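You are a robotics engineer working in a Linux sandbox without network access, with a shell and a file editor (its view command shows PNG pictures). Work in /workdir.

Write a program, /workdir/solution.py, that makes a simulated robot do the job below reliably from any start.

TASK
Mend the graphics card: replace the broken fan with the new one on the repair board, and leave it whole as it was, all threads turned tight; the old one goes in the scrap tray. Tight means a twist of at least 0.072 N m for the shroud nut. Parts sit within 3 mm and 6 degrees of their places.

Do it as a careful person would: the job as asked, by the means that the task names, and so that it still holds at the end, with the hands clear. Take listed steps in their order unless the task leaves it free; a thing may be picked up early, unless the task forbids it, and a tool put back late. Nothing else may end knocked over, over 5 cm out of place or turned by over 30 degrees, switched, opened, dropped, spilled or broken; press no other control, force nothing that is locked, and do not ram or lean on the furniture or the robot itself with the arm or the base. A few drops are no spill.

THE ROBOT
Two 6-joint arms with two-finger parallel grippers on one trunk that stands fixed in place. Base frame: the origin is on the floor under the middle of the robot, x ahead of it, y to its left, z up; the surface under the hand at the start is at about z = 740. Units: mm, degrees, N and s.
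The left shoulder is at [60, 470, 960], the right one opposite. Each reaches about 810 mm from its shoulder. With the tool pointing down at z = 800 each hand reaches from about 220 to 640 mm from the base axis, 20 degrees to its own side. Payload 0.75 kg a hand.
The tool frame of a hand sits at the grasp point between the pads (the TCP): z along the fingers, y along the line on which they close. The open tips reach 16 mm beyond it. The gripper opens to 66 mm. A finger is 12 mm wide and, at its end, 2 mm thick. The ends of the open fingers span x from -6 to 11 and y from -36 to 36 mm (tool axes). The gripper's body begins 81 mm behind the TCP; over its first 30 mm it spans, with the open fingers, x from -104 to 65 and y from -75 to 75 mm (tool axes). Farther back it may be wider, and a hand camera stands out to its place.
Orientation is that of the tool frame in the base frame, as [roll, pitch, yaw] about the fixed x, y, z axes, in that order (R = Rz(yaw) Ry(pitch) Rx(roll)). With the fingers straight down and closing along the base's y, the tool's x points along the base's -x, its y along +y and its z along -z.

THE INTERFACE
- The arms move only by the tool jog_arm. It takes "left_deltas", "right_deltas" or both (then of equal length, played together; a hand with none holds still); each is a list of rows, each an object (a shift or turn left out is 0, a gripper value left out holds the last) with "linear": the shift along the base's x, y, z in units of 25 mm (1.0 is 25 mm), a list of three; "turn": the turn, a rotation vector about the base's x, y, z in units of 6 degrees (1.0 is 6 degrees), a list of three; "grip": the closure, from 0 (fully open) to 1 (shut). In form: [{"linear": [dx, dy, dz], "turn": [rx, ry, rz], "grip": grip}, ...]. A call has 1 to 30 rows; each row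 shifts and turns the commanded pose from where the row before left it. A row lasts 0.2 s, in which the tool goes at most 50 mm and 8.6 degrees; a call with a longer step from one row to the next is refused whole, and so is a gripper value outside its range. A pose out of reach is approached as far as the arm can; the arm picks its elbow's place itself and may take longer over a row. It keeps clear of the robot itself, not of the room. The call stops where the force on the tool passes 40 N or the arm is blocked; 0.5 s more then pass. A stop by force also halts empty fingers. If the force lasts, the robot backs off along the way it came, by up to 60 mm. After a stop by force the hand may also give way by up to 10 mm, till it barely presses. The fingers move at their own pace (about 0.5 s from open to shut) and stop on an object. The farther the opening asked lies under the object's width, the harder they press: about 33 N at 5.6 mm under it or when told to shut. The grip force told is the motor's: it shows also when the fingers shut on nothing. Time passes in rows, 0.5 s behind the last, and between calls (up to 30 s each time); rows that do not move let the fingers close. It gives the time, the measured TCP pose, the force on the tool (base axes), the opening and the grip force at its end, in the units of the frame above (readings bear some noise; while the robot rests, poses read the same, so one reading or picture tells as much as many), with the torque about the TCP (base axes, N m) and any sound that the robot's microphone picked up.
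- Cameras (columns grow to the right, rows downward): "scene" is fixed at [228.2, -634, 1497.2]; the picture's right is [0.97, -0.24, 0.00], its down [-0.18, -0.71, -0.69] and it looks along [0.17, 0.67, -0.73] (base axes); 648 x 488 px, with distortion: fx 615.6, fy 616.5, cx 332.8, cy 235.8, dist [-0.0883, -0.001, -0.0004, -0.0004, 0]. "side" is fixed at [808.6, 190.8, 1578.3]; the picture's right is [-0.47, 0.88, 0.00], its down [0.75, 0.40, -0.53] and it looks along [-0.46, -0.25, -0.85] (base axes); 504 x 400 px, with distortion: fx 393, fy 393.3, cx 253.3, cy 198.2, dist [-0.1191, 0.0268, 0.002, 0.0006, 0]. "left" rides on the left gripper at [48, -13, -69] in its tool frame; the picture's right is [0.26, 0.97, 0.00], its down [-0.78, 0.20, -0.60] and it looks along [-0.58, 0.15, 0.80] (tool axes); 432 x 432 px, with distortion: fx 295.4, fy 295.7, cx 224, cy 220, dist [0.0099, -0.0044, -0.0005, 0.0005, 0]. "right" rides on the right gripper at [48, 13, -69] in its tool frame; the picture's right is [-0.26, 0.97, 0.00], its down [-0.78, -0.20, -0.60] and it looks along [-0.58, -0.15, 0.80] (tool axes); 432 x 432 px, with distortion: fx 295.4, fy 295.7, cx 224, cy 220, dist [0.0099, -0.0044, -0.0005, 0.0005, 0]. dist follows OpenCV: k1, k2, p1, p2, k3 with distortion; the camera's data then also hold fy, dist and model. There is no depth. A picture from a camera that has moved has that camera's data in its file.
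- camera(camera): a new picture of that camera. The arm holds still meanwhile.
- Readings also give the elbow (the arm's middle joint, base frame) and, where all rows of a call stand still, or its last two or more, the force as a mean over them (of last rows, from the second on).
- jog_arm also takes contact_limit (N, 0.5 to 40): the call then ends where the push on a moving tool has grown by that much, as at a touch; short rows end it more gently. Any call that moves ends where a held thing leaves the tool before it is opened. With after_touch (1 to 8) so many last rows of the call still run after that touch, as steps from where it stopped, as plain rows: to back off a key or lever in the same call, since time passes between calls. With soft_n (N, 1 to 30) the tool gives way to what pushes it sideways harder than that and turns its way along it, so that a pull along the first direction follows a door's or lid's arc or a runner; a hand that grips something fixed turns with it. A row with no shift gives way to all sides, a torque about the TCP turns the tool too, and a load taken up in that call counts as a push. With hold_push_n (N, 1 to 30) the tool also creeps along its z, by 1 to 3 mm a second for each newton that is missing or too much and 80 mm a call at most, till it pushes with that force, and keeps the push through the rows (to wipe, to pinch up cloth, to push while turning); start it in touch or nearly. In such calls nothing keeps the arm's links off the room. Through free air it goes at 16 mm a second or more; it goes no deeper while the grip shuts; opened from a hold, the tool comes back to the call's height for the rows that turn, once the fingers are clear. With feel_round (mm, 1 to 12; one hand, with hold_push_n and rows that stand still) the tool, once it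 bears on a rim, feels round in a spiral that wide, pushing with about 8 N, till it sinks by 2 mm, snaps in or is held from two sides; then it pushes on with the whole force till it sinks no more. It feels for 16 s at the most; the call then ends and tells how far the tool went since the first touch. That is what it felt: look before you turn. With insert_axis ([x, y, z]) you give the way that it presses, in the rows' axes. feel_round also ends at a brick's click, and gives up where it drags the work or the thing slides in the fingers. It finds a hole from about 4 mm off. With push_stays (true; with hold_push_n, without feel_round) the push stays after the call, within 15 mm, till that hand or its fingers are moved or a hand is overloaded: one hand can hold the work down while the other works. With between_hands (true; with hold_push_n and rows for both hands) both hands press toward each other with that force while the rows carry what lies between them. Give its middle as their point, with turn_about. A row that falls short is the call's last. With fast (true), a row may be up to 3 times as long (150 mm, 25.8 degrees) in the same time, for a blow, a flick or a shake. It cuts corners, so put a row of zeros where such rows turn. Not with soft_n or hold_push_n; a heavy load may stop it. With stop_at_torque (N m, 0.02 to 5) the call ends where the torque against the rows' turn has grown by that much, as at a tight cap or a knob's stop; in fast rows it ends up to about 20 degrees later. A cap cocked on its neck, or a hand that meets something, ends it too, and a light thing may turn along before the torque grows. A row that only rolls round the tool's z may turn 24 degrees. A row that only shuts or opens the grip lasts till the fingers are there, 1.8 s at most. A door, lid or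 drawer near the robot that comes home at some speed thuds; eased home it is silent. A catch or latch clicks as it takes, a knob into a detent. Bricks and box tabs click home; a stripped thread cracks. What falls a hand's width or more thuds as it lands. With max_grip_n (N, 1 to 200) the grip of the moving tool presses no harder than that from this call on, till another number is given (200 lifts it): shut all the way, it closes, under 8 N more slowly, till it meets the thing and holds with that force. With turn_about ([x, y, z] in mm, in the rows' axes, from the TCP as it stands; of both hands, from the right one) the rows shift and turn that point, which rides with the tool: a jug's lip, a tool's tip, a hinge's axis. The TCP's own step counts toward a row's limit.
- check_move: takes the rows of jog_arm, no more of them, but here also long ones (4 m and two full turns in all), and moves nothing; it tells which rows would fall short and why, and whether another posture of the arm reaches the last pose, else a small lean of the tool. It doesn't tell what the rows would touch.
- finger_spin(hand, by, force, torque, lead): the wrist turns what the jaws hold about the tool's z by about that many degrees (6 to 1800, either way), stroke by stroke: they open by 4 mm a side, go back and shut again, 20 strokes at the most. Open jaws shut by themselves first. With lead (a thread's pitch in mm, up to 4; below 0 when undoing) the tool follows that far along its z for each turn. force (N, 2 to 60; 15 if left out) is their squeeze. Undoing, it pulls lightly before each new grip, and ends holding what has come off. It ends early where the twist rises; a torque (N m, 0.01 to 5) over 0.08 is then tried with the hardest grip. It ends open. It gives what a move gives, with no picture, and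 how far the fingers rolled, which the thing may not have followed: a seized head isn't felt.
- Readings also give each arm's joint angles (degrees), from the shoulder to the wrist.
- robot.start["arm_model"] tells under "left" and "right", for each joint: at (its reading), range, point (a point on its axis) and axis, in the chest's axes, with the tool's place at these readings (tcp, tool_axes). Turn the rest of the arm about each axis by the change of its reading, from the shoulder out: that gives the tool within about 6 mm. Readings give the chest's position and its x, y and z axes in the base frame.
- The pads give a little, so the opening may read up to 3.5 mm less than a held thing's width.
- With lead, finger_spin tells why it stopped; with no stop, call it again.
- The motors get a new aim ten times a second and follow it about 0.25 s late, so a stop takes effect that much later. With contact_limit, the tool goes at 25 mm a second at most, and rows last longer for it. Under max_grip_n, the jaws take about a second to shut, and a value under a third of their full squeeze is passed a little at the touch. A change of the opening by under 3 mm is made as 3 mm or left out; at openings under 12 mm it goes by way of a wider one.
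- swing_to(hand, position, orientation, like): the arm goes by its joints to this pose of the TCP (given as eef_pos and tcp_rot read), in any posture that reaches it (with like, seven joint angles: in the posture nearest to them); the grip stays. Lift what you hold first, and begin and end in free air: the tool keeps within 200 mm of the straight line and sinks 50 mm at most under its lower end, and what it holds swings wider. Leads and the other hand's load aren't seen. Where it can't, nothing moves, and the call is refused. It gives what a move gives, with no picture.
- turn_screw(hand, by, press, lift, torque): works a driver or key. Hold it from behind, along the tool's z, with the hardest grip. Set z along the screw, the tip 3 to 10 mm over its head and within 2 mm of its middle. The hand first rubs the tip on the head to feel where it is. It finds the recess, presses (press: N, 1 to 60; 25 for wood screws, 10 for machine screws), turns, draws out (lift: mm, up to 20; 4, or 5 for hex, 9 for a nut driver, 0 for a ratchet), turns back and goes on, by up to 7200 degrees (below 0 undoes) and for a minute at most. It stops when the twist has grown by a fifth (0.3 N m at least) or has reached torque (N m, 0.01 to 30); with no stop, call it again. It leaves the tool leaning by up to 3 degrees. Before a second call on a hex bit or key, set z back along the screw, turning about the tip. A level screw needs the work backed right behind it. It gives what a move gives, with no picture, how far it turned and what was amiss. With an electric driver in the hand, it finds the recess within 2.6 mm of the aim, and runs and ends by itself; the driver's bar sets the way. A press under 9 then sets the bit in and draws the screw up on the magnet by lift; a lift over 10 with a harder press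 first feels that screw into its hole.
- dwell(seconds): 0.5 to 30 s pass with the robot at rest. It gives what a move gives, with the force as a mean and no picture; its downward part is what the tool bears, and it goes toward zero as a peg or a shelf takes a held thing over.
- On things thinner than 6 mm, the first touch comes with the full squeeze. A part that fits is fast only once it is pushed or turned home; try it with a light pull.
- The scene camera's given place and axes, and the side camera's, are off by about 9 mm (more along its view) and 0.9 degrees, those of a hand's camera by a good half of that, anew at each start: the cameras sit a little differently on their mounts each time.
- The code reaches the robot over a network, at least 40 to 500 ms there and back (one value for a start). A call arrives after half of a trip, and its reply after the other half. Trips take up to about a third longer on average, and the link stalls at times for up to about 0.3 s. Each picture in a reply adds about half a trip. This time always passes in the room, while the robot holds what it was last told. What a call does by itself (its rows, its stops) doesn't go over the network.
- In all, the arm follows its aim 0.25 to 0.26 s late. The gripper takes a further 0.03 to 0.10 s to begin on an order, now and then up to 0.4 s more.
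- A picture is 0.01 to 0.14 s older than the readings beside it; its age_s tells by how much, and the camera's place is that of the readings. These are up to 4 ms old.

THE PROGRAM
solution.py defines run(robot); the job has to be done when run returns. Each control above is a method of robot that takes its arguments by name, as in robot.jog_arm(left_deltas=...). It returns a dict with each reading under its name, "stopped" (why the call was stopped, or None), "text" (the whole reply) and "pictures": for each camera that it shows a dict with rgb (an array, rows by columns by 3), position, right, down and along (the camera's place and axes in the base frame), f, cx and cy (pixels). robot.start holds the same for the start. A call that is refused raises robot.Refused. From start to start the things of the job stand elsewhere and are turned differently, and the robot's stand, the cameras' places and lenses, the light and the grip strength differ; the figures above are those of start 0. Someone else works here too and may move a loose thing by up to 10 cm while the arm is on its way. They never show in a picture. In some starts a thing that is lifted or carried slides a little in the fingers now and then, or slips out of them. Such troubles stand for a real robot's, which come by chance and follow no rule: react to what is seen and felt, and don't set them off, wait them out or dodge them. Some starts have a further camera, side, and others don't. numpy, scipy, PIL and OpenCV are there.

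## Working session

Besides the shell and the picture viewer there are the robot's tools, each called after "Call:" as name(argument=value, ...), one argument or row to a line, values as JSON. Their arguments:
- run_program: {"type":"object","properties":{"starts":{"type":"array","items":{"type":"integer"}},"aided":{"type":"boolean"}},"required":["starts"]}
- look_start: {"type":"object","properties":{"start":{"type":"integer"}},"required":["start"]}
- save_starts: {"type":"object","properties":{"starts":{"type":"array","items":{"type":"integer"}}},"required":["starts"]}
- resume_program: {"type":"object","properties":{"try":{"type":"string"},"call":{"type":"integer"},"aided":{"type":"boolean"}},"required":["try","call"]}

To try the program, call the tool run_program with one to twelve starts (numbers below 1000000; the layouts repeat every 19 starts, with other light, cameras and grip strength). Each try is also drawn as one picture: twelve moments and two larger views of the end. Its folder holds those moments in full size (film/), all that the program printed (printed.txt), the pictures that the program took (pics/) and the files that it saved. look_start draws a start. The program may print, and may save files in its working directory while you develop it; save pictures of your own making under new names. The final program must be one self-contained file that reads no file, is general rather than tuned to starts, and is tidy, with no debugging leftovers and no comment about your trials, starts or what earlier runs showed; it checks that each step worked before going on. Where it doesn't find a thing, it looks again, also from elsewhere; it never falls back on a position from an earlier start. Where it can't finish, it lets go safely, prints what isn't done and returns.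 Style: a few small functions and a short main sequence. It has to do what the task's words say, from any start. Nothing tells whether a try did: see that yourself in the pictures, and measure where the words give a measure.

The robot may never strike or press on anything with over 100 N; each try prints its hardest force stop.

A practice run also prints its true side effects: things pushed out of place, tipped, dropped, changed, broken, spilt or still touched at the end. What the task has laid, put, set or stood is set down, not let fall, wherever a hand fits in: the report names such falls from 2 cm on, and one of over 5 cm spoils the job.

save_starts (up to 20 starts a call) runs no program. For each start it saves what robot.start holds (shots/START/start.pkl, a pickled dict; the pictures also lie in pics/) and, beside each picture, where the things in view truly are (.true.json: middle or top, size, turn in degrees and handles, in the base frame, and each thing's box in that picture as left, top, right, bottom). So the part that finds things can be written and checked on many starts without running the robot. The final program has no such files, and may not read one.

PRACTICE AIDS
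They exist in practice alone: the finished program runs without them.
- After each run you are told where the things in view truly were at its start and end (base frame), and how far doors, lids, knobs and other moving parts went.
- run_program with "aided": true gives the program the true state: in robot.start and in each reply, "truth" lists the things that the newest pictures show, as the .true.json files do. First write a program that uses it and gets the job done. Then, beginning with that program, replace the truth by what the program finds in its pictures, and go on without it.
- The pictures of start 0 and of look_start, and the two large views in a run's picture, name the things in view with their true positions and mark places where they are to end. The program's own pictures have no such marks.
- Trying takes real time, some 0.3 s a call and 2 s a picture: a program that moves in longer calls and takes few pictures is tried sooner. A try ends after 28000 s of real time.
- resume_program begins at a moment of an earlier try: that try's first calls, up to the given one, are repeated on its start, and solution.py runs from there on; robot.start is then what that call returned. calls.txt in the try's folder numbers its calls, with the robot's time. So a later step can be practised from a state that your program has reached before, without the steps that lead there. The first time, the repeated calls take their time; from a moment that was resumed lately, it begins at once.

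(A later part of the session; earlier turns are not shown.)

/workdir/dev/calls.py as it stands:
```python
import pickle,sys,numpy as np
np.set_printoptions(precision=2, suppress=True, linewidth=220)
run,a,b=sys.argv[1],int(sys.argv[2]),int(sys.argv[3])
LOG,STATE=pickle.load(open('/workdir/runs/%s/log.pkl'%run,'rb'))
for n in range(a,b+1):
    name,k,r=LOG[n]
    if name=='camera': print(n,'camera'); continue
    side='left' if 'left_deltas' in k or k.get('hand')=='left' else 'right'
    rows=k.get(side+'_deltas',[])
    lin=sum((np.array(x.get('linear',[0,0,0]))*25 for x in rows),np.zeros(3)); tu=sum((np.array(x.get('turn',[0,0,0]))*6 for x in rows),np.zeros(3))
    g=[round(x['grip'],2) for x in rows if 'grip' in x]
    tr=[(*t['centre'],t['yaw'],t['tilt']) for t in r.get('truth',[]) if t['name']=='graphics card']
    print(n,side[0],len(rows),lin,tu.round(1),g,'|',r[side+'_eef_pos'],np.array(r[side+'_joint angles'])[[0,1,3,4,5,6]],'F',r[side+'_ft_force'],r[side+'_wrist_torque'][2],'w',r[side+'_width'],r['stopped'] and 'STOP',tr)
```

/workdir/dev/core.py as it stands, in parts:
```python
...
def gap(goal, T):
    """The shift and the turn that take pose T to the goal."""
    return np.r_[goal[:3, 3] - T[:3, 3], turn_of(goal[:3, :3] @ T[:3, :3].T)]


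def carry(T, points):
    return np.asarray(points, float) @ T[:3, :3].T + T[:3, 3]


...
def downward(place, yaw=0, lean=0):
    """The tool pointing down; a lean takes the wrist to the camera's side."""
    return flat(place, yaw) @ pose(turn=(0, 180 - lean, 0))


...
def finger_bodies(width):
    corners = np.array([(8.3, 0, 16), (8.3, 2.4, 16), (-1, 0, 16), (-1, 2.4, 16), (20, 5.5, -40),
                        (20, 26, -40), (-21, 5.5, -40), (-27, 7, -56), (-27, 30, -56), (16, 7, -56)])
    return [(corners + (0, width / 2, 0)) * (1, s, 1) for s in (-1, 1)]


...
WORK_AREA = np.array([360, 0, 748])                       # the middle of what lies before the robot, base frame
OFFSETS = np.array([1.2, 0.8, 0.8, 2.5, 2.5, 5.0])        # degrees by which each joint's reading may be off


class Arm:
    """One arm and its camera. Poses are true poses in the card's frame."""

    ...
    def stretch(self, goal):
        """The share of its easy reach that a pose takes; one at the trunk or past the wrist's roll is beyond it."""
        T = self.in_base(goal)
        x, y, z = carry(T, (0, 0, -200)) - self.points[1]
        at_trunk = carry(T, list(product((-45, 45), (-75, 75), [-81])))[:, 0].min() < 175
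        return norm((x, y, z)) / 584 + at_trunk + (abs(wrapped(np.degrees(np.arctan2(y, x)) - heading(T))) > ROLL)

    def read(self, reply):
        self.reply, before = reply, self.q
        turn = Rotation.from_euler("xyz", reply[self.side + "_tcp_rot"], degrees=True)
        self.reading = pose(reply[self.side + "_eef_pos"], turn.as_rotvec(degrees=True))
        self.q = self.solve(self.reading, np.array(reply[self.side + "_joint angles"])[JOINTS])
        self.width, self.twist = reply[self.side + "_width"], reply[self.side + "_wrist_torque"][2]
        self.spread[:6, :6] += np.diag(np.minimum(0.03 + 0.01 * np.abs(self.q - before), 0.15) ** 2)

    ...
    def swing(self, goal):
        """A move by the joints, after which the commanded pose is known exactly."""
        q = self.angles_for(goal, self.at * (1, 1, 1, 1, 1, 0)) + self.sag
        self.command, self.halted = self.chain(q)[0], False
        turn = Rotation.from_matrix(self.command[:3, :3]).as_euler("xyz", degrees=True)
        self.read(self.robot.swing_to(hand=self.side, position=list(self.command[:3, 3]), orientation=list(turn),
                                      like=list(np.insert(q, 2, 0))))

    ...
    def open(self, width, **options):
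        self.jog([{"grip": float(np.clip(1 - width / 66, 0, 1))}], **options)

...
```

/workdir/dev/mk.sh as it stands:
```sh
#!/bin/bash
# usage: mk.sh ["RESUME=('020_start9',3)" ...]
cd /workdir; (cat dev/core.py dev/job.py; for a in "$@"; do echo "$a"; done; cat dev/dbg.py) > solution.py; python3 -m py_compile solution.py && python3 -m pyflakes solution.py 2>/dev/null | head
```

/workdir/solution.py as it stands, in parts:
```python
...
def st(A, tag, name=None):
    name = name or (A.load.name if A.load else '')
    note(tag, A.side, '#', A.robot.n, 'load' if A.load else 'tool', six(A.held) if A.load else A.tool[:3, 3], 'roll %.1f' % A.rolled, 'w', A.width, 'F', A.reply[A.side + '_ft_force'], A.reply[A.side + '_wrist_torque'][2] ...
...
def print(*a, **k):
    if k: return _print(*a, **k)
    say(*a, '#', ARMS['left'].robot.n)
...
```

```bash
cd /workdir; grep -v "locate" runs/027_start11/log.txt | cut -c1-230 | sed 's/(293, 41, 799, -176, 0), //' | head -90; python3 dev/calls.py 027_start11 572 592 | cut -c1-200
```

```text
STEP 9 fasten right nut # 475 t 0 cpu 0
  choose right nut 16 ('right', 0, 0, 0, 'cramped', np.int64(0))
  choose right nut 32 ('right', 0, 0, 0, 'cramped', np.int64(0))
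  refit right nut # 479 0.70 by [ 0.95 -0.23 -1.1  -0.11  0.05  0.  ] at [   0.85 -130.65   -2.29] [(293, -159, 758, -108, 0)]
  refit right nut # 482 0.00 by [ 0.  0.  0. -0. -0. -0.] at [   0.85 -130.65   -2.29] [(209, -163, 756, -75, 90)]
the right nut is not where it was # 482
  refit toppled nut # 488 0.94 by [-1.38 -0.41  2.1   0.05 -0.14 -0.54] at [ -79.8 -136.8    2.1] [(209, -163, 756, -75, 90)]
  refit toppled nut # 488 0.47 by [-2.34 -2.15  1.73  0.26 -0.28  1.34] at [ 38.04 -72.56   1.73] [(209, -163, 756, -75, 90)]
  refit toppled nut # 488 0.47 by [-0.23 -0.33  0.33 -0.22 -0.06  1.13] at [-34.68  85.25   0.33] [(209, -163, 756, -75, 90)]
  refit toppled nut # 488 0.47 by [-1.04 -0.38  0.42 -0.08 -0.14  0.59] at [ 28.98 -99.49  45.92] [(209, -163, 756, -75, 90)]
  refit toppled nut # 490 0.96 by [-0.7  -1.56 -0.04  0.59 -0.   -0.09] at [ -81.5  -136.59    2.06] [(209, -163, 756, -75, 90)]
  spot toppled nut [ 35. 160.]
  choose toppled nut 16 None
  choose toppled nut 32 ('right', 180, 5, 24, 'cramped', np.int64(0))
  refit toppled nut # 493 0.76 by [-0.57  0.29 -1.4   0.25  0.   -2.76] at [ -81.37 -135.96    0.66] [(209, -163, 756, -75, 90)]
  refit toppled nut # 495 0.84 by [ 0.26 -0.75 -0.47  0.09  0.02 -0.81] at [ -82.02 -136.38    0.18] [(209, -163, 756, -75, 90)]
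  refit toppled nut # 497 0.81 by [-0.09 -0.51 -0.38  0.2   0.02  1.38] at [ -82.53 -136.41   -0.21] [(209, -163, 756, -75, 90)]
  held  toppled nut # 499 0.74 by [-0.42  0.16  0.11  0.89 -0.12 -0.24] [(209, -163, 756, -75, 90)]
no room for the toppled nut # 500
  spot toppled nut [  50. -135.]
  held  toppled nut # 502 0.31 by [ 0.68  0.06 -0.38 -0.09  0.3  -0.17] [(208, -162, 789, -74, 88)]
  held  toppled nut # 504 0.71 by [ 0.07  0.04 -0.13 -0.21  0.05 -0.65] [(342, -162, 790, -74, 88)]
  held  toppled nut # 506 0.86 by [ 0.36  0.27  0.09 -0.62  0.32 -1.11] [(341, -162, 765, -74, 88)]
pressed right # 507 load [  51.45 -134.88   -0.94    0.25    0.1   -75.6 ] roll -155.6 w 14.4 F [1.8, 0.2, 6.5] -0.02 [(343, -161, 756, -73, 89)]
  refit toppled nut # 511 0.78 by [-0.28  0.02  0.51  0.63 -0.1  -0.72] at [  51.4  -134.61   -0.43] [(343, -161, 756, -74, 90)]
  refit toppled nut # 519 0.91 by [-0.98 -0.09  1.8   0.8   0.09 -1.28] at [  51.62 -134.09    1.8 ] [(343, -161, 756, -74, 90)]
  refit toppled nut # 519 0.58 by [-0.64  0.19 -0.41  0.08  0.08 -0.68] at [-34.38  86.76  -0.41] [(343, -161, 756, -74, 90)]
  refit toppled nut # 519 0.47 by [-2.33 -2.59  1.9   0.23 -0.25  0.9 ] at [ 37.97 -72.13   1.9 ] [(343, -161, 756, -74, 90)]
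  refit toppled nut # 519 0.46 by [-0.75  1.36  0.23 -0.25 -0.18 -0.98] at [  42.07 -148.87   45.73] [(343, -161, 756, -74, 90)]
  refit toppled nut # 519 0.49 by [-0.73 -0.81  0.44  0.08 -0.09  0.83] at [ 28.62 -99.1   45.94] [(343, -161, 756, -74, 90)]
  refit toppled nut # 521 0.94 by [ 0.91 -1.27  1.83  0.54  0.11  1.23] at [  50.63 -135.33    3.61] [(343, -161, 756, -74, 90)]
  spot toppled nut [ 35. 160.]
  choose toppled nut 16 None
  choose toppled nut 32 ('right', 90, 0, 0, 'cramped', np.int64(0))
  refit toppled nut # 524 0.90 by [-0.59  0.63 -0.38  0.02 -0.01 -0.52] at [  51.06 -134.57    3.25] [(343, -161, 756, -74, 90)]
  refit toppled nut # 527 0.93 by [-0.13 -0.03 -1.49 -0.02  0.02  0.58] at [  51.03 -134.44    1.76] [(343, -161, 756, -74, 90)]
  refit toppled nut # 529 0.81 by [-0.11 -0.47 -0.68 -0.04  0.02 -1.13] at [  50.56 -134.47    1.07] [(343, -161, 756, -74, 90)]
  held  toppled nut # 531 0.74 by [ 0.01  0.2   0.38  1.61 -0.    0.64] [(343, -161, 756, -74, 92)]
  spot toppled nut [75. 15.]
  held  toppled nut # 534 0.53 by [ 0.02  0.19 -0.03  0.46 -0.04  0.22] [(343, -160, 787, -73, 89)]
  held  toppled nut # 536 0.76 by [ 0.23 -0.14  0.23  0.42  0.22  0.15] [(369, -12, 788, -73, 89)]
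  held  toppled nut # 540 0.71 by [-0.11  0.12  0.02 -0.25 -0.11 -0.1 ] [(368, -11, 763, -73, 88)]
pressed right # 541 load [ 76.76  15.33   0.8    0.1   -0.1  -73.26] roll -49.3 w 19.4 F [1.6, 3.6, 7.4] -0.03 [(370, -12, 756, -73, 88)]
  refit toppled nut # 545 0.72 by [ 0.    0.13 -0.12  0.23 -0.02  1.02] at [76.88 15.37  0.69] [(369, -12, 756, -74, 90)]
  choose toppled nut 32 ('left', 90, 0, 0, 'cramped', np.int64(0))
  refit toppled nut # 553 0.85 by [-1.59 -0.59  0.64  0.15  0.01 -1.37] at [75.84 16.7   1.32] [(369, -12, 756, -74, 90)]
  refit toppled nut # 558 0.68 by [ 0.95  0.09 -1.08  0.03  0.06 -0.36] at [76.2  15.82  0.25] [(369, -12, 756, -74, 90)]
  refit toppled nut # 564 0.75 by [ 0.08 -0.01  0.01  0.16  0.1   0.62] at [76.21 15.73  0.26] [(369, -12, 756, -74, 90)]
  held  toppled nut # 566 0.56 by [ 0.06 -0.    0.15  1.08  0.07 -0.39] [(370, -12, 757, -74, 90)]
  held  toppled nut # 569 0.53 by [ 0.02  0.   -0.1   0.42  0.07 -0.18] [(370, -11, 788, -74, 88)]
  held  toppled nut # 575 0.62 by [-0.02  0.    0.03  0.04 -0.   -0.06] [(328, 133, 793, -55, 88)]
  held  toppled nut # 577 0.56 by [-0.01  0.    0.09 -0.07 -0.03 -0.01] [(327, 135, 765, -54, 88)]
pressed left # 578 load [ 32.79 161.38  -0.5    0.26   0.11 -55.57] roll 13.8 w 19.4 F [-5.6, 7.9, 11.5] 0.0 [(326, 135, 756, -55, 88)]
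  refit toppled nut # 582 0.78 by [-0.46  0.65 -1.34 -0.96 -0.25 -1.1 ] at [ 33.08 162.13  -1.84] [(325, 136, 756, -56, 90)]
  refit toppled nut # 587 0.76 by [0.16 0.52 0.88 0.05 0.   0.27] at [ 33.6  162.29  -0.96] [(325, 136, 756, -56, 90)]
  # 588 jog_arm {} ["left hand out of reach, approached as far as the arm can: row 7 (row 7: the arm would meet the robot's body; short by 9.0 mm and 0.0 degrees)"]
  # 589 jog_arm {} ["left hand out of reach, approached as far as the arm can: row 1 (row 1: the arm would meet the robot's body; short by 11.0 mm and 1.0 degrees)"]
  # 590 jog_arm {} ["left hand out of reach, approached as far as the arm can: row 1 (row 1: the arm would meet the robot's body; short by 9.0 mm and 1.0 degrees)"]
  # 591 jog_arm {} ["left hand out of reach, approached as far as the arm can: row 1 (row 1: the arm would meet the robot's body; short by 9.0 mm and 1.0 degrees)"]
the left arm was held up # 591
  refit right nut # 599 0.47 by [-0.25 -0.33  0.09  0.84  0.06  0.  ] at [ 31.75 150.67   0.09] [(325, 136, 756, -56, 90)]
  refit right nut # 599 0.64 by [ 0.6   0.69  0.27 -0.58 -0.11  0.  ] at [24.6  84.69 45.77] [(325, 136, 756, -56, 90)]
  refit toppled nut # 599 0.87 by [-2.75 -0.57  3.07  0.38 -0.19 -0.38] at [ 31.13 159.09   3.07] [(325, 136, 756, -56, 90)]
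  refit toppled nut # 599 0.56 by [ 0.4   2.59  1.24 -0.33 -0.02  0.3 ] at [  0.84 -72.52   1.24] [(325, 136, 756, -56, 90)]
  refit toppled nut # 599 0.64 by [-1.14 -0.21  0.22  0.04 -0.05 -0.12] at [-35.84  85.11   0.22] [(325, 136, 756, -56, 90)]
  refit toppled nut # 599 0.53 by [-2.19  0.18  0.75 -0.39 -0.16  0.05] at [27.2  88.11 46.25] [(325, 136, 756, -56, 90)]
  refit toppled nut # 599 0.47 by [-1.17 -0.65  0.48  0.19 -0.18  1.16] at [ 28.07 -99.2   45.98] [(325, 136, 756, -56, 90)]
  refit toppled nut # 601 0.81 by [-0.61  0.83  0.66  1.02 -0.17  2.98] at [ 31.54 160.03   3.73] [(325, 136, 756, -56, 90)]
  spot toppled nut [ 35. 160.]
  choose toppled nut 16 ('left', 90, 0, 0, 'cramped', np.int64(0))
  choose toppled nut 32 ('left', 90, 0, 0, 'cramped', np.int64(0))
  refit toppled nut # 606 0.75 by [-3.33  2.23 -0.44 -0.02  0.03 -0.02] at [ 31.64 164.04   3.32] [(325, 136, 756, -56, 90)]
  refit toppled nut # 609 0.65 by [ 0.14 -0.33 -1.09 -0.08  0.04  0.51] at [ 31.47 163.75   2.23] [(325, 136, 756, -56, 90)]
  refit toppled nut # 613 0.73 by [ 1.32  0.4  -1.57 -0.03  0.1   1.33] at [ 32.56 162.88   0.68] [(325, 136, 756, -56, 90)]
  held  toppled nut # 615 0.69 by [-0.06  0.37 -0.24  0.51  0.06 -0.26] [(325, 136, 756, -56, 90)]
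  held  toppled nut # 618 0.86 by [-0.27 -0.08  0.27  0.65 -0.24 -0.44] [(327, 134, 790, -56, 88)]
  held  toppled nut # 620 0.85 by [-0.15 -0.07  0.25  0.03 -0.16 -0.02] [(327, 133, 786, -55, 88)]
  held  toppled nut # 622 0.67 by [ 0.05 -0.01  0.01 -0.45  0.04 -0.04] [(328, 133, 763, -55, 88)]
pressed left # 623 load [ 35.05 160.61   0.7    0.17   0.14 -54.91] roll 12.6 w 19.4 F [-2.1, 3.0, 12.2] 0.01 [(328, 133, 756, -55, 88)]
  refit toppled nut # 627 0.69 by [-0.22 -0.15 -0.84  0.99 -0.19 -0.78] at [ 34.8  160.71  -0.15] [(327, 133, 756, -55, 90)]
  refit toppled nut # 632 0.99 by [ 1.01  0.53  0.75  0.09 -0.01  0.53] at [ 35.8  160.16   0.61] [(327, 133, 756, -55, 90)]
  refit toppled nut # 635 0.88 by [ 0.2   0.06  0.7   0.09  0.03 -1.17] at [ 35.95 160.03   1.32] [(327, 133, 756, -55, 90)]
  # 636 jog_arm {} ["left hand out of reach, approached as far as the arm can: row 1 (row 1: the arm would meet the robot's body; short by 11.0 mm and 1.0 degrees)"]
  # 637 jog_arm {} ["left hand out of reach, approached as far as the arm can: row 1 (row 1: the arm would meet the robot's body; short by 11.0 mm and 1.0 degrees)"]
  # 638 jog_arm {} ["left hand out of reach, approached as far as the arm can: row 1 (row 1: the arm would meet the robot's body; short by 12.0 mm and 1.0 degrees)"]
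  # 639 jog_arm {} ["left hand out of reach, approached as far as the arm can: row 1 (row 1: the arm would meet the robot's body; short by 12.0 mm and 1.0 degrees)"]
the left arm was held up # 639
  refit right nut # 649 0.56 by [-0.17 -0.2   0.07  0.36 -0.04  0.  ] at [ 33.83 148.8    0.07] [(327, 133, 756, -55, 90)]
  refit right nut # 649 0.51 by [ 0.33  0.35  0.34 -0.22 -0.02  0.  ] at [27.33 82.35 45.84] [(327, 133, 756, -55, 90)]
  refit toppled nut # 649 0.74 by [-2.78 -0.1   3.06  0.8  -0.64  0.87] at [ 33.52 156.36   3.06] [(327, 133, 756, -55, 90)]
572 l 2 [-4.28 15.08 -0.99] [0.1 0.2 2. ] [] | [351.9, 69.1, 816.0] [ 53.3  39.2  78.4   1.8  64.  -18.4] F [6.2, -9.2, -2.3] -0.02 w 19.4 None [(289.0, -27.0, 777.0, -90.0, 0)]
573 l 2 [-4.37 15.07 -8.41] [-0.1  0.   1.9] [] | [347.7, 84.7, 808.9] [ 52.6  37.1  83.9   1.8  60.4 -17.4] F [5.4, -8.1, -4.4] -0.04 w 19.4 None [(289.0, -27.0, 777.0, -90.0, 0)]
574 l 4 [-16.39  54.95  -5.93] [0.  0.  7.2] [] | [331.5, 138.8, 806.0] [ 50.   29.1  99.5   1.8  52.5 -13. ] F [6.4, -7.2, -4.5] -0.05 w 19.4 None [(289.0, -27.0, 777.0, -90.0, 0)]
575 camera
576 l 5 [ -3.57   4.65 -39.1 ] [ 1.4  1.4 -0. ] [] | [330.6, 140.5, 778.6] [ 49.7  32.1 100.7   2.4  48.3 -13.4] F [0.7, -0.9, 2.8] -0.07 w 19.4 None [(289.0, -27.0, 777.0, -90.0, 0)]
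577 camera
578 l 8 [  1.17  -4.19 -10.35] [ 0.1 -0.5 -1. ] [] | [329.2, 140.6, 769.3] [ 50.   33.5 100.4   2.   47.7 -13.8] F [-5.6, 7.9, 11.5] 0.0 w 19.4 None [(289.0, -27.0, 777.0, -90.0, 0)]
579 l 4 [-0.83  0.97  8.92] [-0.3 -0.3 -0.1] [] | [328.7, 141.2, 769.2] [ 50.   33.6 100.4   2.1  48.  -13.8] F [-1.1, 1.0, -2.0] 0.0 w 19.4 None [(289.0, -27.0, 777.0, -90.0, 0)]
580 l 1 [0. 0. 0.] [0. 0. 0.] [0.58] | [328.7, 141.2, 769.2] [ 50.   33.6 100.4   2.1  48.  -14.2] F [-0.3, -0.2, -2.0] -0.04 w 28.5 None [(289.0, -27.0, 777.0, -90.0, 0)]
581 l 7 [ 2.29 -1.81 37.74] [-0.4 -0.5 -0.4] [] | [328.9, 141.4, 800.1] [ 50.1  29.7 100.    1.7  52.3 -14.3] F [0.9, -1.0, -5.0] -0.05 w 28.5 None [(289.0, -27.0, 777.0, -90.0, 0)]
582 camera
583 l 6 [-0.56  0.19 42.93] [ 0.  -0.  -0.1] [] | [328.9, 140.6, 842.7] [ 50.1  25.3  97.8   1.7  59.3 -14.3] F [1.1, -0.8, -5.9] 0.01 w 28.5 None [(289.0, -27.0, 777.0, -90.0, 0)]
584 l 2 [0. 0. 0.] [ -1.   -0.1 -33.6] [] | [328.8, 139.7, 844.5] [ 50.   25.1  97.8   2.1  59.2 -48.1] F [2.8, -3.0, -4.5] -0.02 w 28.5 None [(289.0, -27.0, 777.0, -90.0, 0)]
585 l 1 [0. 0. 0.] [0. 0. 0.] [0.58] | [329.1, 139.9, 844.5] [ 49.9  25.1  97.8   2.2  59.2 -48.3] F [2.9, -4.0, -4.2] -0.02 w 28.5 None [(289.0, -27.0, 777.0, -90.0, 0)]
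586 l 11 [-11.6   -6.1   -1.67] [ 26.9 -15.5 -58.3] [] | [319.2, 131.9, 843.9] [ 66.6  29.3  97.5 -34.6  66.2 -69.4] F [3.9, -9.8, -3.8] 0.13 w 28.5 None [(289.0, -27.0, 777.0, -90.0, 0)]
587 camera
588 l 7 [ -3.05   6.16 -68.8 ] [ 1.7  0.3 -0.1] [] | [318.5, 135.8, 797.2] [ 66.6  34.5  99.4 -36.8  60.6 -65.6] F [0.6, -0.1, 2.5] 0.08 w 28.5 None [(289.0, -27.0, 777.0, -90.0, 0)]
589 l 2 [  0.01  -0.31 -20.54] [ 0.3 -2.1  0.2] [] | [318.4, 135.7, 797.1] [ 66.6  34.5  99.4 -36.8  60.6 -65.6] F [0.1, 1.0, 2.9] 0.05 w 28.5 None [(289.0, -27.0, 777.0, -90.0, 0)]
590 l 2 [ -0.18   1.16 -19.19] [ 0.5 -1.8  0.4] [] | [318.4, 135.7, 797.1] [ 66.6  34.5  99.4 -36.8  60.6 -65.6] F [-0.2, 1.6, 2.4] 0.05 w 28.5 None [(289.0, -27.0, 777.0, -90.0, 0)]
591 l 2 [ -0.32   1.32 -19.45] [ 0.5 -1.8  0.4] [] | [318.4, 135.7, 797.1] [ 66.6  34.5  99.4 -36.8  60.6 -65.6] F [0.0, 0.5, 2.8] 0.09 w 28.5 None [(289.0, -27.0, 777.0, -90.0, 0)]
592 l 1 [0. 0. 0.] [0. 0. 0.] [0.36] | [318.4, 135.7, 797.1] [ 66.6  34.5  99.4 -36.8  60.6 -65.6] F [-0.1, 1.6, 3.2] -0.03 w 42.6 None [(289.0, -27.0, 777.0, -90.0, 0)]
```

```bash
cd /workdir; (cat dev/core.py; cat <<'E'
def run(robot):
    A=Arm(robot,'left'); A.errors[:]=0
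    for yaw,lean in ((-145,-34),(-145,46),(-120,-34),(-180,-34),(-180,-16),(-135,-16),(0,16),(0,32),(-45,16),(-45,32),(-90,-34)):
        out=[]
        for y in (60,140,260):
            A.swing(downward((420,y+40,900),yaw,lean))
            lo,hi=200,420
            for _ in range(6):
                x=(lo+hi)/2; st=gap(downward((x,y,766),yaw,lean),A.command)
                t=robot.check_move(left_deltas=[{'linear':list(st[:3]/25/4),'turn':list(st[3:]/6/4)}]*4)['text']
                bad='body' in t
                if bad: lo=x
                else: hi=x
            T=downward((hi,y,766),yaw,lean)
            out.append('%3.0f (%s)'%(hi,' '.join('%3.0f'%carry(T, list(product((-45, 45), (-75, 75), [z])))[:, 0].min() for z in (-81,-140,-200))))
        print(yaw,lean,' | '.join(out))
    print(t)
E
) > solution.py
```

```text
(no output)
```

Call:
run_program(
  starts=[11],
  aided=true,
)

```text
start 11: the program ran to its end; ended at 59 s after 231 calls; force stops 0; side effects: none; picture: runs/028_start11/film.png
truly, at the start (base frame, mm): fan shroud middle [293.0, -28.0, 783.0], turned -90.0 degrees; fan middle [336.0, 174.0, 754.0], turned -84.0 degrees; fan middle [293.0, -59.0, 780.0], turned -90.0 degrees; shroud nut middle [293.0, 41.0, 799.0], turned -90.0 degrees; shroud nut middle [293.0, -97.0, 799.0], turned -90.0 degrees; broken fan middle [293.0, 3.0, 780.0], turned -90.0 degrees; scrap tray top [353.0, -263.0, 752.0], turned -90.0 degrees; scrap tray middle [353.0, -263.0, 760.0], turned -90.0 degrees; graphics card middle [289.0, -27.0, 777.0], turned -90.0 degrees; repair board middle [313.0, -28.0, 752.0], turned -90.0 degrees; graphics card leaflet middle [613.0, -99.0, 873.0], turned -85.0 degrees
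truly, at the end (base frame, mm): fan shroud middle [293.0, -28.0, 783.0], turned -90.0 degrees; fan middle [336.0, 174.0, 754.0], turned -84.0 degrees; fan middle [293.0, -59.0, 780.0], turned -90.0 degrees; shroud nut middle [293.0, 41.0, 799.0], turned -90.0 degrees; shroud nut middle [293.0, -97.0, 799.0], turned -90.0 degrees; broken fan middle [293.0, 3.0, 780.0], turned -90.0 degrees; scrap tray top [353.0, -263.0, 752.0], turned -90.0 degrees; scrap tray middle [353.0, -263.0, 760.0], turned -90.0 degrees; graphics card leaflet middle [613.0, -99.0, 873.0], turned -85.0 degrees; graphics card middle [289.0, -27.0, 777.0], turned -90.0 degrees; repair board middle [313.0, -28.0, 752.0], turned -90.0 degrees
-145 -34 320 (210 183 155) | 320 (210 183 155) | 320 (210 183 155)
-145 46 207 (186 221 256) | 207 (186 221 256) | 207 (186 221 256)
-120 -34 279 (173 156 140) | 279 (173 156 140) | 279 (173 156 140)
-180 -34 338 (255 222 188) | 338 (255 222 188) | 338 (255 222 188)
-180 -16 307 (241 225 208) | 307 (241 225 208) | 307 (241 225 208)
-135 -16 282 (183 172 160) | 282 (183 172 160) | 282 (183 172 160)
0 16 262 (196 180 163) | 262 (196 180 163) | 262 (196 180 163)
0 32 276 (195 163 131) | 276 (195 163 131) | 276 (195 163 131)
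-45 16 255 (156 144 132) | 255 (156 144 132) | 255 (156 144 132)
-45 32 272 (162 140 117) | 272 (162 140 117) | 203 ( 93  71  48)
-90 -34 252 (177 177 177) | 252 (177 177 177) | 252 (177 177 177)
every row is in reach
```

```bash
cd /workdir; ls runs | tail -30; for r in runs/023* runs/024*; do echo $r; cat $r/printed.txt | cut -c1-200 | head -50; done
```

```text
013_start9
014_start9
015_start9
016_start9
017_start9
018_start9
019_start11
020_start4
021_start0
021_start11
021_start2
021_start4
022_start100
022_start101
022_start102
022_start103
022_start104
022_start105
022_start106
022_start107
022_start108
022_start109
022_start110
022_start111
023_start9
024_start11
025_start11
026_start11
027_start11
028_start11
runs/023_start9
-135 [240, 240, 240, 240]
-90 [212, 212, 212, 212]
-45 [240, 240, 240, 240]
0 [240, 240, 240, 240]
45 [240, 240, 240, 240]
90 [212, 212, 212, 212]
135 [240, 240, 240, 240]
-30 [(480, 130)]
-40 [(480, 130)]
45 []
50 []
runs/024_start11
Traceback (most recent call last):
  File "solution.py", line 1190, in run
    try: _run(Proxy(robot))
         ~~~~^^^^^^^^^^^^^^
  File "solution.py", line 1060, in run
    job = Job(robot)
  File "solution.py", line 658, in __init__
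    self.arms = [Arm(robot, "left"), Arm(robot, "right")]
                                     ~~~^^^^^^^^^^^^^^^^
  File "solution.py", line 1097, in init
    _init(s, *a, **k); ARMS[s.side] = s
    ~~~~~^^^^^^^^^^^^
  File "solution.py", line 448, in __init__
    self.mount = inv(self.reading) @ Picture(robot.start["pictures"][side]).given
                                             ~~~~~~~~~~~~~~~~~~~~~~~^^^^^^
KeyError: 'right'
```

```bash
cd /workdir; ls runs/023_start9; tail -30 runs/023_start9/solution.py 2>/dev/null; head -c 1500 runs/023_start9/calls.txt
```

```text
calls.txt
film
film.png
pics
printed.txt
reach.txt
solution.py

    def grip(self, thing, lean=0):
        """The tool's pose in the frame of a thing that it holds."""
        return downward((0, 0, thing.depth + 8.3 * np.sin(np.radians(lean))), self.yaw, lean) @ pose((0, 0, -16))
def run(robot):
    L,R=Arm(robot,'left'),Arm(robot,'right')
    for A in (R,L): A.swing(A.rest)
    A=L; out=open('reach.txt','w')
    def ok(x,y,z,turn,lean=0):
        mid=downward((380,200,900),A.yaw); d=gap(mid,A.command)
        rows=[{'linear':list(d[:3]/25),'turn':list(d[3:]/6)}]
        up=downward((x,y,z+60),A.yaw+turn)
        rows+=[{'linear':list((up[:3,3]-mid[:3,3])/25),'turn':[0,0,turn/6]}]
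        d=gap(downward((x,y,z),A.yaw+turn,lean),up)
        rows+=[{'linear':list(d[:3]/25),'turn':list(d[3:]/6)}]
        t=robot.check_move(left_deltas=rows)['text']
        print(x,y,z,turn,lean,t.replace('\n',' | ')[:400],file=out,flush=True)
        return t
    for turn in (-135,-90,-45,0,45,90,135):
        res=[]
        for y in (-40,60,160,260):
            lo,hi=130,350
            for k in range(5):
                m=(lo+hi)/2; t=ok(m,y,770,turn)
                if 'short' in t: lo=m
                else: hi=m
            res.append(round(hi))
        print(turn,res)
    for lean in (-30,-40,45,50):
        print(lean,[(x,y) for x in (260,320,400,480) for y in (130,200,280,340) if 'short' in ok(x,y,768,0,lean)])
1 2.3 s swing_to
2 4.7 s swing_to
3 5.0 s check_move
4 5.3 s check_move
5 5.6 s check_move
6 5.8 s check_move
7 6.1 s check_move
8 6.4 s check_move
9 6.7 s check_move
10 6.9 s check_move
11 7.2 s check_move
12 7.5 s check_move
13 7.7 s check_move
14 8.0 s check_move
15 8.3 s check_move
16 8.7 s check_move
17 8.9 s check_move
18 9.2 s check_move
19 9.5 s check_move
20 9.8 s check_move
21 10.1 s check_move
22 10.4 s check_move
23 10.7 s check_move
24 11.0 s check_move
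25 11.3 s check_move
26 11.6 s check_move
27 11.9 s check_move
28 12.2 s check_move
29 12.4 s check_move
30 12.7 s check_move
31 12.9 s check_move
32 13.2 s check_move
33 13.5 s check_move
34 13.7 s check_move
35 14.0 s check_move
36 14.3 s check_move
37 14.6 s check_move
38 14.9 s check_move
39 15.1 s check_move
40 15.4 s check_move
41 15.6 s check_move
42 15.9 s check_move
43 16.2 s check_move
44 16.5 s check_move
45 16.8 s check_move
46 17.0 s check_move
47 17.3 s check_move
48 17.6 s check_move
49 17.8 s check_move
50 18.1 s check_move
51 18.4 s check_move
52 18.7 s check_move
53 19.0 s check_move
54 19.2 s check_move
55 19.5 s check_move
56 19.8 s check_move
57 20.0 s check_move
58 20.3 s check_move
59 20.5 s check_move
60 20.8 s check_move
61 21.1 s check_move
62 21.3 s check_move
63 21.6 s check_move
64 21.8 s check_move
65 22.1 s check_move
66 22.3 s check_move
67 22.6 s check_move
68 22.9 s check_move
69 23.1 s check_move
70 23.4 s check_move
71 23.8 s check_move
72 24.0 s check_move
73 24.3 s check_move
```

```bash
cd /workdir; (cat dev/core.py; cat <<'E'
def run(robot):
    A=Arm(robot,'right'); A.swing(A.rest)
    A=Arm(robot,'left'); A.errors[:]=0
    A.open(28)
    print(robot.start['chest position'])
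    for z in (766,830):
      for yaw in (-210,-180,-150,-120,-90,-60,-30,0,30):
        out=[]
        for lean in (-34,-16,0,16,32):
            y=140
            A.swing(downward((400,y+40,860),yaw,lean))
            lo,hi=140,396
            for _ in range(6):
                x=(lo+hi)/2; st=gap(downward((x,y,z),yaw,lean),A.command)
                t=robot.check_move(left_deltas=[{'linear':list(st[:3]/25/4),'turn':list(st[3:]/6/4)}]*4)['text']
                bad='short' in t
                if bad: lo=x; why='b' if 'body' in t else 'r'
                else: hi=x
            out.append('%3.0f%s'%(hi,why))
        print(z,yaw,' '.join(out))
E
) > solution.py
```

```text
(no output)
```

Call:
run_program(
  starts=[11],
  aided=true,
)

```text
start 11: the program ran to its end; ended at 162 s after 632 calls; force stops 0; side effects: none; picture: runs/029_start11/film.png
truly, at the start (base frame, mm): fan shroud middle [293.0, -28.0, 783.0], turned -90.0 degrees; fan middle [336.0, 174.0, 754.0], turned -84.0 degrees; fan middle [293.0, -59.0, 780.0], turned -90.0 degrees; shroud nut middle [293.0, 41.0, 799.0], turned -90.0 degrees; shroud nut middle [293.0, -97.0, 799.0], turned -90.0 degrees; broken fan middle [293.0, 3.0, 780.0], turned -90.0 degrees; scrap tray top [353.0, -263.0, 752.0], turned -90.0 degrees; scrap tray middle [353.0, -263.0, 760.0], turned -90.0 degrees; graphics card middle [289.0, -27.0, 777.0], turned -90.0 degrees; repair board middle [313.0, -28.0, 752.0], turned -90.0 degrees; graphics card leaflet middle [613.0, -99.0, 873.0], turned -85.0 degrees
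truly, at the end (base frame, mm): fan shroud middle [293.0, -28.0, 783.0], turned -90.0 degrees; fan middle [336.0, 174.0, 754.0], turned -84.0 degrees; fan middle [293.0, -59.0, 780.0], turned -90.0 degrees; shroud nut middle [293.0, 41.0, 799.0], turned -90.0 degrees; shroud nut middle [293.0, -97.0, 799.0], turned -90.0 degrees; broken fan middle [293.0, 3.0, 780.0], turned -90.0 degrees; scrap tray top [353.0, -263.0, 752.0], turned -90.0 degrees; scrap tray middle [353.0, -263.0, 760.0], turned -90.0 degrees; graphics card middle [289.0, -27.0, 777.0], turned -90.0 degrees; repair board middle [313.0, -28.0, 752.0], turned -90.0 degrees; graphics card leaflet middle [613.0, -99.0, 873.0], turned -85.0 degrees; yellow plug middle [462.0, -727.0, 745.0], turned -90.0 degrees
[-0.2, -0.0, 959.9]
766 -210 324b 300b 220b 208b 196b
766 -180 340b 308b 204b 188b 184b
766 -150 324b 300b 220b 208b 196b
766 -120 276b 260b 228b 228b 228b
766 -90 252b 252b 220b 252b 252b
766 -60 224b 228b 228b 260b 272b
766 -30 196b 208b 220b 260b 272b
766 0 188b 192b 204b 264b 276b
766 30 196b 208b 220b 248b 268b
830 -210 208b 200b 196b 196b 196b
830 -180 196b 192b 188b 184b 188b
830 -150 208b 200b 196b 196b 196b
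830 -120 212b 204b 204b 200b 200b
830 -90 208b 204b 204b 204b 208b
830 -60 200b 204b 204b 208b 216b
830 -30 200b 200b 200b 204b 208b
830 0 196b 192b 188b 192b 196b
830 30 200b 200b 200b 204b 208b
```

```bash
cd /workdir; python3 - <<'E'
c=open('dev/core.py').read()
def rep(s,a,b):
    assert s.count(a)==1,(s.count(a),a); return s.replace(a,b)
c=rep(c,'''        at_trunk = carry(T, list(product((-45, 45), (-75, 75), [-81])))[:, 0].min() < 175
''','''        at_trunk = (carry(T, HAND)[:, ::2] < TRUNK).all(1).any()
''')
c=rep(c,'''OFFSETS = np.array([1.2, 0.8, 0.8, 2.5, 2.5, 5.0])        # degrees by which each joint's reading may be off
''','''OFFSETS = np.array([1.2, 0.8, 0.8, 2.5, 2.5, 5.0])        # degrees by which each joint's reading may be off
TRUNK = (186, 838)                                        # x and z of the corner of the trunk's foot, with a margin
BODY = np.array([(-104, 25, -140), (-104, 25, -81), (-45, 75, -81), (45, 75, -81), (65, 25, -81)])
HAND = np.vstack(finger_bodies(66) + [BODY, BODY * (1, -1, 1)])   # the corners of the open hand
''')
open('dev/core.py','w').write(c)
E
cat > dev/t33.py <<'E'
import sys,pickle
exec(open('/workdir/dev/core.py').read())
rows=[l.split() for l in open('/workdir/runs/029_start11/printed.txt') if l[:3] in ('766','830')]
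for r in rows:
    z,yaw=int(r[0]),int(r[1]); out=[]
    for lean,v in zip((-34,-16,0,16,32),r[2:]):
        P=carry(downward((0,0,z),yaw,lean),HAND); P=P[P[:,2]<TRUNK[1]]
        out.append('%4.0f'%(TRUNK[0]-P[:,0].min()-int(v[:-1])))
    print(z,yaw,*out)
E
python3 dev/t33.py; dev/mk.sh "RESUME=('021_start11',9,10)"
```

```text
766 -210   17    4   21   19   16
766 -180   11    0    9    9   11
766 -150   17    4   21   19   16
766 -120   16   24   26   18    9
766 -90    9    9   29    9    9
766 -60   10   13   19   24   19
766 -30   21   15   13   20   22
766 0   14    6    2    7    8
766 30   21   15   13   32   26
830 -210  -11    1    9   12   16
830 -180  -18   -9   -1    7    7
830 -150  -11    1    9   12   16
830 -120    1   11   13   19   21
830 -90   13   17   17   17   13
830 -60   25   19   17   10   -0
830 -30   17   14   11    3   -6
830 0    6    6    6   -2  -11
830 30   17   14   11    3   -6
```

Call:
resume_program(
  try="021_start11",
  call=475,
  aided=true,
)

```text
start 11: the program ran to its end; ended at 1065 s after 275 calls; force stops 0; side effects: none; picture: runs/030_start11/film.png
truly, at the start (base frame, mm): fan shroud middle [293.0, -28.0, 783.0], turned -90.0 degrees; fan middle [336.0, 174.0, 754.0], turned -84.0 degrees; fan middle [293.0, -59.0, 780.0], turned -90.0 degrees; shroud nut middle [293.0, 41.0, 799.0], turned -90.0 degrees; shroud nut middle [293.0, -97.0, 799.0], turned -90.0 degrees; broken fan middle [293.0, 3.0, 780.0], turned -90.0 degrees; scrap tray top [353.0, -263.0, 752.0], turned -90.0 degrees; scrap tray middle [353.0, -263.0, 760.0], turned -90.0 degrees; graphics card middle [289.0, -27.0, 777.0], turned -90.0 degrees; repair board middle [313.0, -28.0, 752.0], turned -90.0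 degrees; graphics card leaflet middle [613.0, -99.0, 873.0], turned -85.0 degrees
truly, at the end (base frame, mm): fan shroud middle [294.0, -27.0, 783.0], turned -90.0 degrees; fan middle [293.0, 3.0, 780.0], turned -90.0 degrees; fan middle [293.0, -58.0, 780.0], turned -90.0 degrees; shroud nut middle [293.0, 41.0, 799.0], turned -176.0 degrees; shroud nut middle [281.0, -55.0, 796.0], turned 69.0 degrees; broken fan middle [354.0, -263.0, 758.0], turned -90.0 degrees; scrap tray top [353.0, -263.0, 752.0], turned -90.0 degrees; scrap tray middle [353.0, -263.0, 760.0], turned -90.0 degrees; graphics card middle [289.0, -27.0, 777.0], turned -90.0 degrees; repair board middle [313.0, -28.0, 752.0], turned -90.0 degrees; graphics card leaflet middle [613.0, -99.0, 873.0], turned -85.0 degrees; yellow plug middle [462.0, -727.0, 745.0], turned -90.0 degrees
the right nut is not where it was # 482
no room for the toppled nut # 500
the right nut is not where it was # 648
the right nut is nowhere to be seen # 693
the right nut is nowhere to be seen # 733
the toppled nut is not where it was # 746
not done: fasten right nut # 746
```

```bash
cd /workdir; awk '/# 56[0-9] /{f=1} f' runs/030_start11/log.txt | cut -c1-230 | sed 's/(293, 41, 799, -176, 0), //' | head -80; ls runs/030_start11/n0[56]*.jpg | tr '\n' ' ' | sed 's/runs.030_start11.//g'
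```

```text
  locate left # 560 False 19 1.00 1 jump [0. 0. 0. 0. 0. 0.]
  refit toppled nut # 560 0.75 by [-3.3   0.23  0.2   0.08  0.02 -1.48] at [75.1  18.93  0.61] [(368, -10, 756, -74, 90)]
  locate left # 563 False 7 1.00 1 jump [0. 0. 0. 0. 0. 0.]
  refit toppled nut # 563 0.69 by [ 0.91  0.04 -0.34 -0.02  0.01  0.63] at [75.4  18.06  0.29] [(368, -10, 756, -74, 90)]
  locate left # 565 False 0 0.00 7 jump [0. 0. 0. 0. 0. 0.]
  refit toppled nut # 565 0.76 by [-0.52  0.04  0.33  0.13  0.06  0.76] at [75.28 18.57  0.61] [(368, -10, 756, -74, 90)]
  held  toppled nut # 567 0.64 by [ 0.23  1.11  0.34  0.15  0.2  -0.72] [(369, -10, 756, -74, 90)]
  held  toppled nut # 570 0.79 by [-0.3  -0.13  0.3  -0.28 -0.28 -1.06] [(373, -11, 789, -73, 88)]
  locate left # 570 False 10 1.00 1 jump [0. 0. 0. 0. 0. 0.]
  held  toppled nut # 573 0.77 by [ 0.02  0.03  0.07 -0.04  0.03  0.18] [(346, 153, 786, -54, 88)]
  locate left # 573 False 0 0.00 7 jump [0. 0. 0. 0. 0. 0.]
  held  toppled nut # 576 0.71 by [ 0.14  0.07 -0.17  0.    0.18  0.19] [(347, 154, 762, -54, 88)]
  locate left # 576 False 0 0.00 7 jump [0. 0. 0. 0. 0. 0.]
pressed left # 577 load [ 54.54 180.19   0.95   0.26  -0.02 -54.9 ] roll 13.8 w 19.4 F [-7.4, 6.6, 14.0] -0.03 [(347, 152, 756, -55, 89)]
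  locate left # 581 False 0 0.00 7 jump [0. 0. 0. 0. 0. 0.]
  refit toppled nut # 581 0.72 by [ 0.24 -0.16 -0.77  0.8   1.06 -0.11] at [ 54.55 179.9    0.18] [(347, 152, 756, -55, 90)]
  locate left # 586 False 0 0.00 7 jump [0. 0. 0. 0. 0. 0.]
  refit toppled nut # 586 0.96 by [0.94 0.83 0.68 0.1  0.   0.96] at [ 55.77 179.59   0.86] [(347, 152, 756, -55, 90)]
  locate left # 590 False 0 0.00 7 jump [0. 0. 0. 0. 0. 0.]
  refit toppled nut # 590 0.79 by [ 0.5  -0.2   0.99  0.12  0.02 -0.13] at [ 55.89 179.04   1.83] [(347, 152, 756, -55, 90)]
  locate left # 592 False 0 0.00 7 jump [0. 0. 0. 0. 0. 0.]
  refit toppled nut # 592 0.85 by [-0.18  0.2  -0.76 -0.04  0.01 -1.61] at [ 55.95 179.32   1.08] [(347, 152, 756, -55, 90)]
  held  toppled nut # 594 0.82 by [ 1.94 -0.81  1.59  0.4   0.64 -0.75] [(348, 150, 756, -55, 90)]
pressed left # 600 load [ 46.23 174.62  10.   -73.33  38.68 -44.34] roll 141.3 w 14.4 F [-5.4, 5.0, 10.3] -0.12 [(345, 151, 759, -34, 9)]
  refit right nut # 608 0.70 by [ 0.01 -0.05 -0.26  0.2   0.11  0.  ] at [ 53.01 180.95  -0.26] [(346, 153, 758, -33, 0)]
  refit right nut # 608 0.54 by [-0.31 -0.16  0.03  0.31 -0.07 -0.  ] at [ 35.69 -83.16   0.03] [(346, 153, 758, -33, 0)]
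  refit toppled nut # 608 0.49 by [ 0.64 -0.34  0.23  0.24  0.04 -0.64] at [ 54.57 182.56   0.23] [(346, 153, 758, -33, 0)]
  refit toppled nut # 608 0.57 by [ 0.86 -0.53  0.62 -0.1   0.11  0.65] at [ 37.76 -85.68   0.62] [(346, 153, 758, -33, 0)]
  refit toppled nut # 608 0.51 by [ 0.68  0.56  1.23 -0.26 -0.03  0.18] at [   0.11 -113.87    1.23] [(346, 153, 758, -33, 0)]
  refit toppled nut # 608 0.53 by [0.11 1.21 3.23 0.11 0.03 0.05] at [ 268.56 -102.08   48.73] [(346, 153, 758, -33, 0)]
  refit right nut # 610 0.69 by [ 0.13 -0.72 -1.18  0.28  0.1   0.  ] at [ 53.14 180.24  -1.44] [(346, 153, 758, -33, 0)]
  choose right nut 16 ('left', 0, 0, 12, 'cramped', np.int64(0))
  choose right nut 32 ('left', 0, 0, 12, 'cramped', np.int64(0))
  locate left # 613 False 4 1.00 1 jump [0. 0. 0. 0. 0. 0.]
  refit right nut # 613 0.69 by [-0.07 -0.63 -0.25  0.02  0.03  0.  ] at [ 53.07 179.61  -1.7 ] [(346, 153, 758, -33, 0)]
  locate left # 617 False 3 0.60 1 jump [0. 0. 0. 0. 0. 0.]
  refit right nut # 617 0.69 by [-0.54 -0.43  0.6  -0.17 -0.03 -0.  ] at [ 52.54 179.17  -1.11] [(346, 153, 758, -33, 0)]
  locate left # 619 True 31 0.84 1 jump [-2.73  0.59  2.6  -0.25 -0.05  0.48]
  refit right nut # 619 0.47 by [-2.19 -1.32  1.61 -0.16 -0.14 -0.  ] at [ 50.35 177.84   0.51] [(346, 153, 758, -33, 0)]
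  held  right nut # 621 0.57 by [-0.71 -0.53  0.41 -1.91 -0.28  0.01] [(345, 153, 758, -34, 2)]
  held  right nut # 624 0.57 by [-0.15 -0.12 -0.16  0.09  0.16  0.  ] [(347, 152, 790, -34, 2)]
  locate left # 624 False 0 0.00 7 jump [0. 0. 0. 0. 0. 0.]
  held  right nut # 634 0.50 by [ 0.15  1.06  0.58  1.16 -0.07 -0.  ] [(296, -96, 817, -34, 2)]
  locate left # 634 True 31 0.62 1 jump [ 2.07  1.73 -0.11  0.22 -0.06 -0.2 ]
  held  right nut # 638 0.54 by [-0.1  -0.28 -0.02 -0.57  0.02 -0.  ] [(293, -98, 809, -34, 2)]
  locate left # 638 True 45 1.00 1 jump [ 1.57 -2.52 -3.49 -0.18 -0.12 -0.17]
pressed left # 643 load [  0.17 -69.57  46.73  -0.39  -0.12   0.15] roll 32.5 w 14.8 F [-0.6, 1.3, 6.5] 0.01 [(292, -96, 807, -33, 1)]
  held  right nut # 644 0.48 by [-0.03 -0.29 -0.16  0.16  0.01  0.  ] [(292, -96, 807, -34, 1)]
  locate left # 644 True 45 1.00 1 jump [-0.35 -0.28  0.11  0.02 -0.   -0.1 ]
  locate left # 648 True 61 1.00 1 jump [ 0.14  0.25 -0.12  0.01  0.    0.06]
  refit right nut # 648 0.12 by [ 0.03  0.28 -1.47 -1.22  0.11 -0.  ] at [ -0.19 -69.86  45.21] [(281, -55, 796, 69, 180)]
the right nut is not where it was # 648
  refit toppled nut # 655 0.46 by [-1.99  0.04  0.83  0.09 -0.13  0.81] at [-29.7  -91.03   0.83] [(281, -55, 796, 69, 180)]
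  refit toppled nut # 655 0.56 by [-1.88  0.3   0.55  0.11 -0.26  0.76] at [ -1.87 -76.1    0.55] [(281, -55, 796, 69, 180)]
  refit toppled nut # 655 0.47 by [-0.74  0.98  0.19 -0.14 -0.06  0.15] at [ -26.74 -101.02   45.69] [(281, -55, 796, 69, 180)]
  refit toppled nut # 658 0.50 by [-0.28  0.45 -0.41  0.14  0.1  -1.25] at [-35.76  83.53  -0.41] [(281, -55, 796, 69, 180)]
  refit toppled nut # 661 0.54 by [-2.95  0.8   1.63 -0.16 -0.24  0.93] at [-29.46 -96.99   1.63] [(281, -55, 796, 69, 180)]
  refit toppled nut # 661 0.53 by [ 0.08 -0.68  0.99  0.04 -0.01  2.6 ] at [   3.98 -105.31   46.49] [(281, -55, 796, 69, 180)]
  refit toppled nut # 664 0.51 by [-7.41  1.12  0.97 -0.42 -0.65 -0.32] at [ -0.11 -74.61   0.97] [(281, -55, 796, 69, 180)]
  refit toppled nut # 664 0.46 by [ 3.27 -0.96  1.12  0.23  0.25 -1.28] at [ -26.18 -100.76   46.62] [(281, -55, 796, 69, 180)]
  refit toppled nut # 667 0.46 by [ 5.36  1.28  4.14 -0.41  0.5   0.23] at [218.34  23.35  49.64] [(281, -55, 796, 69, 180)]
  refit right nut # 670 0.50 by [ 1.72 -0.03  1.37 -0.13 -0.12 -0.  ] at [270.72  85.97   1.37] [(281, -55, 796, 69, 180)]
  refit toppled nut # 670 0.54 by [ 2.52  0.74  1.92  0.02  0.27 -0.94] at [ 32.37 -99.45   1.92] [(281, -55, 796, 69, 180)]
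  refit toppled nut # 670 0.51 by [-2.09  0.12  2.08 -0.32 -0.15 -0.35] at [-29.06 -99.9    2.08] [(281, -55, 796, 69, 180)]
  refit toppled nut # 670 0.56 by [ 0.64 -1.24  1.21  0.1   0.17 -1.43] at [  2.47 -63.71   1.21] [(281, -55, 796, 69, 180)]
  refit toppled nut # 670 0.46 by [-0.65 -0.73  0.88  0.1  -0.14  0.84] at [  31.55 -121.19   46.38] [(281, -55, 796, 69, 180)]
  refit right nut # 672 0.12 by [-0.11  1.89  1.11 -0.13  0.06 -0.  ] at [270.6   87.86   2.47] [(281, -55, 796, 69, 180)]
  refit right nut # 676 0.50 by [-2.08 -0.45  0.04  0.14 -0.4  -0.  ] at [ 33.92 -84.45   0.04] [(281, -55, 796, 69, 180)]
  refit toppled nut # 676 0.66 by [ 1.29 -0.43  1.02  0.09  0.15 -0.65] at [-31.59  89.78   1.02] [(281, -55, 796, 69, 180)]
  refit toppled nut # 676 0.62 by [-0.03 -0.57  0.4  -0.02  0.12 -0.13] at [ 36.87 -86.56   0.4 ] [(281, -55, 796, 69, 180)]
  refit toppled nut # 676 0.62 by [-2.27 -0.21  1.69  0.07 -0.12 -1.03] at [30.6  89.8   1.69] [(281, -55, 796, 69, 180)]
  refit toppled nut # 676 0.56 by [-3.2  -0.76  2.3   0.07 -0.1  -0.94] at [24.62 95.76 47.8 ] [(281, -55, 796, 69, 180)]
  refit right nut # 678 0.22 by [5.89 0.42 0.08 0.03 0.39 0.  ] at [ 39.8  -84.03   0.16] [(281, -55, 796, 69, 180)]
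  refit toppled nut # 680 0.63 by [1.64 0.47 2.43 0.08 0.09 3.66] at [-31.36  88.09   3.44] [(281, -55, 796, 69, 180)]
  refit toppled nut # 682 0.47 by [-0.95  1.1  -0.68 -0.18 -0.04  0.82] at [ 36.12 -85.31  -0.28] [(281, -55, 796, 69, 180)]
  refit toppled nut # 684 0.57 by [-1.4  -0.1  -0.71  0.23 -0.12 -1.93] at [30.91 88.44  0.98] [(281, -55, 796, 69, 180)]
  refit right nut # 687 0.60 by [ 1.56 -0.16  2.    0.23 -0.09  0.  ] at [270.56  -2.16   2.  ] [(281, -55, 796, 69, 180)]
  refit right nut # 687 0.60 by [ 1.01 -0.04 -0.05 -0.    0.21  0.  ] at [   4.01 -114.04   -0.05] [(281, -55, 796, 69, 180)]
  refit toppled nut # 687 0.53 by [-0.41  0.59  1.2  -0.08 -0.    0.22] at [  -3.25 -123.68    1.2 ] [(281, -55, 796, 69, 180)]
  refit toppled nut # 687 0.50 by [ 1.46 -0.46 -1.32  0.29  0.21  0.78] at [30.53 91.44 -1.32] [(281, -55, 796, 69, 180)]
n0502.jpg n0504.jpg n0506.jpg n0511.jpg n0519.jpg n0521.jpg n0524.jpg n0527.jpg n0531.jpg n0533.jpg n0536.jpg n0544.jpg n0547.jpg n0552.jpg n0560.jpg n0563.jpg n0565.jpg n0567.jpg n0570.jpg n0573.jpg n0576.jpg n0581.jpg n0586.jpg n0590.jpg n0592.jpg n0594.jpg n0608.jpg n0610.jpg n0613.jpg n0617.jpg n0619.jpg n0621.jpg n0624.jpg n0634.jpg n0638.jpg n0644.jpg n0648.jpg n0655.jpg n0658.jpg n0661.jpg n0664.jpg n0667.jpg n0670.jpg n0672.jpg n0676.jpg n0678.jpg n0680.jpg n0682.jpg n0684.jpg n0687.jpg n0689.jpg n0691.jpg n0693.jpg 
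```

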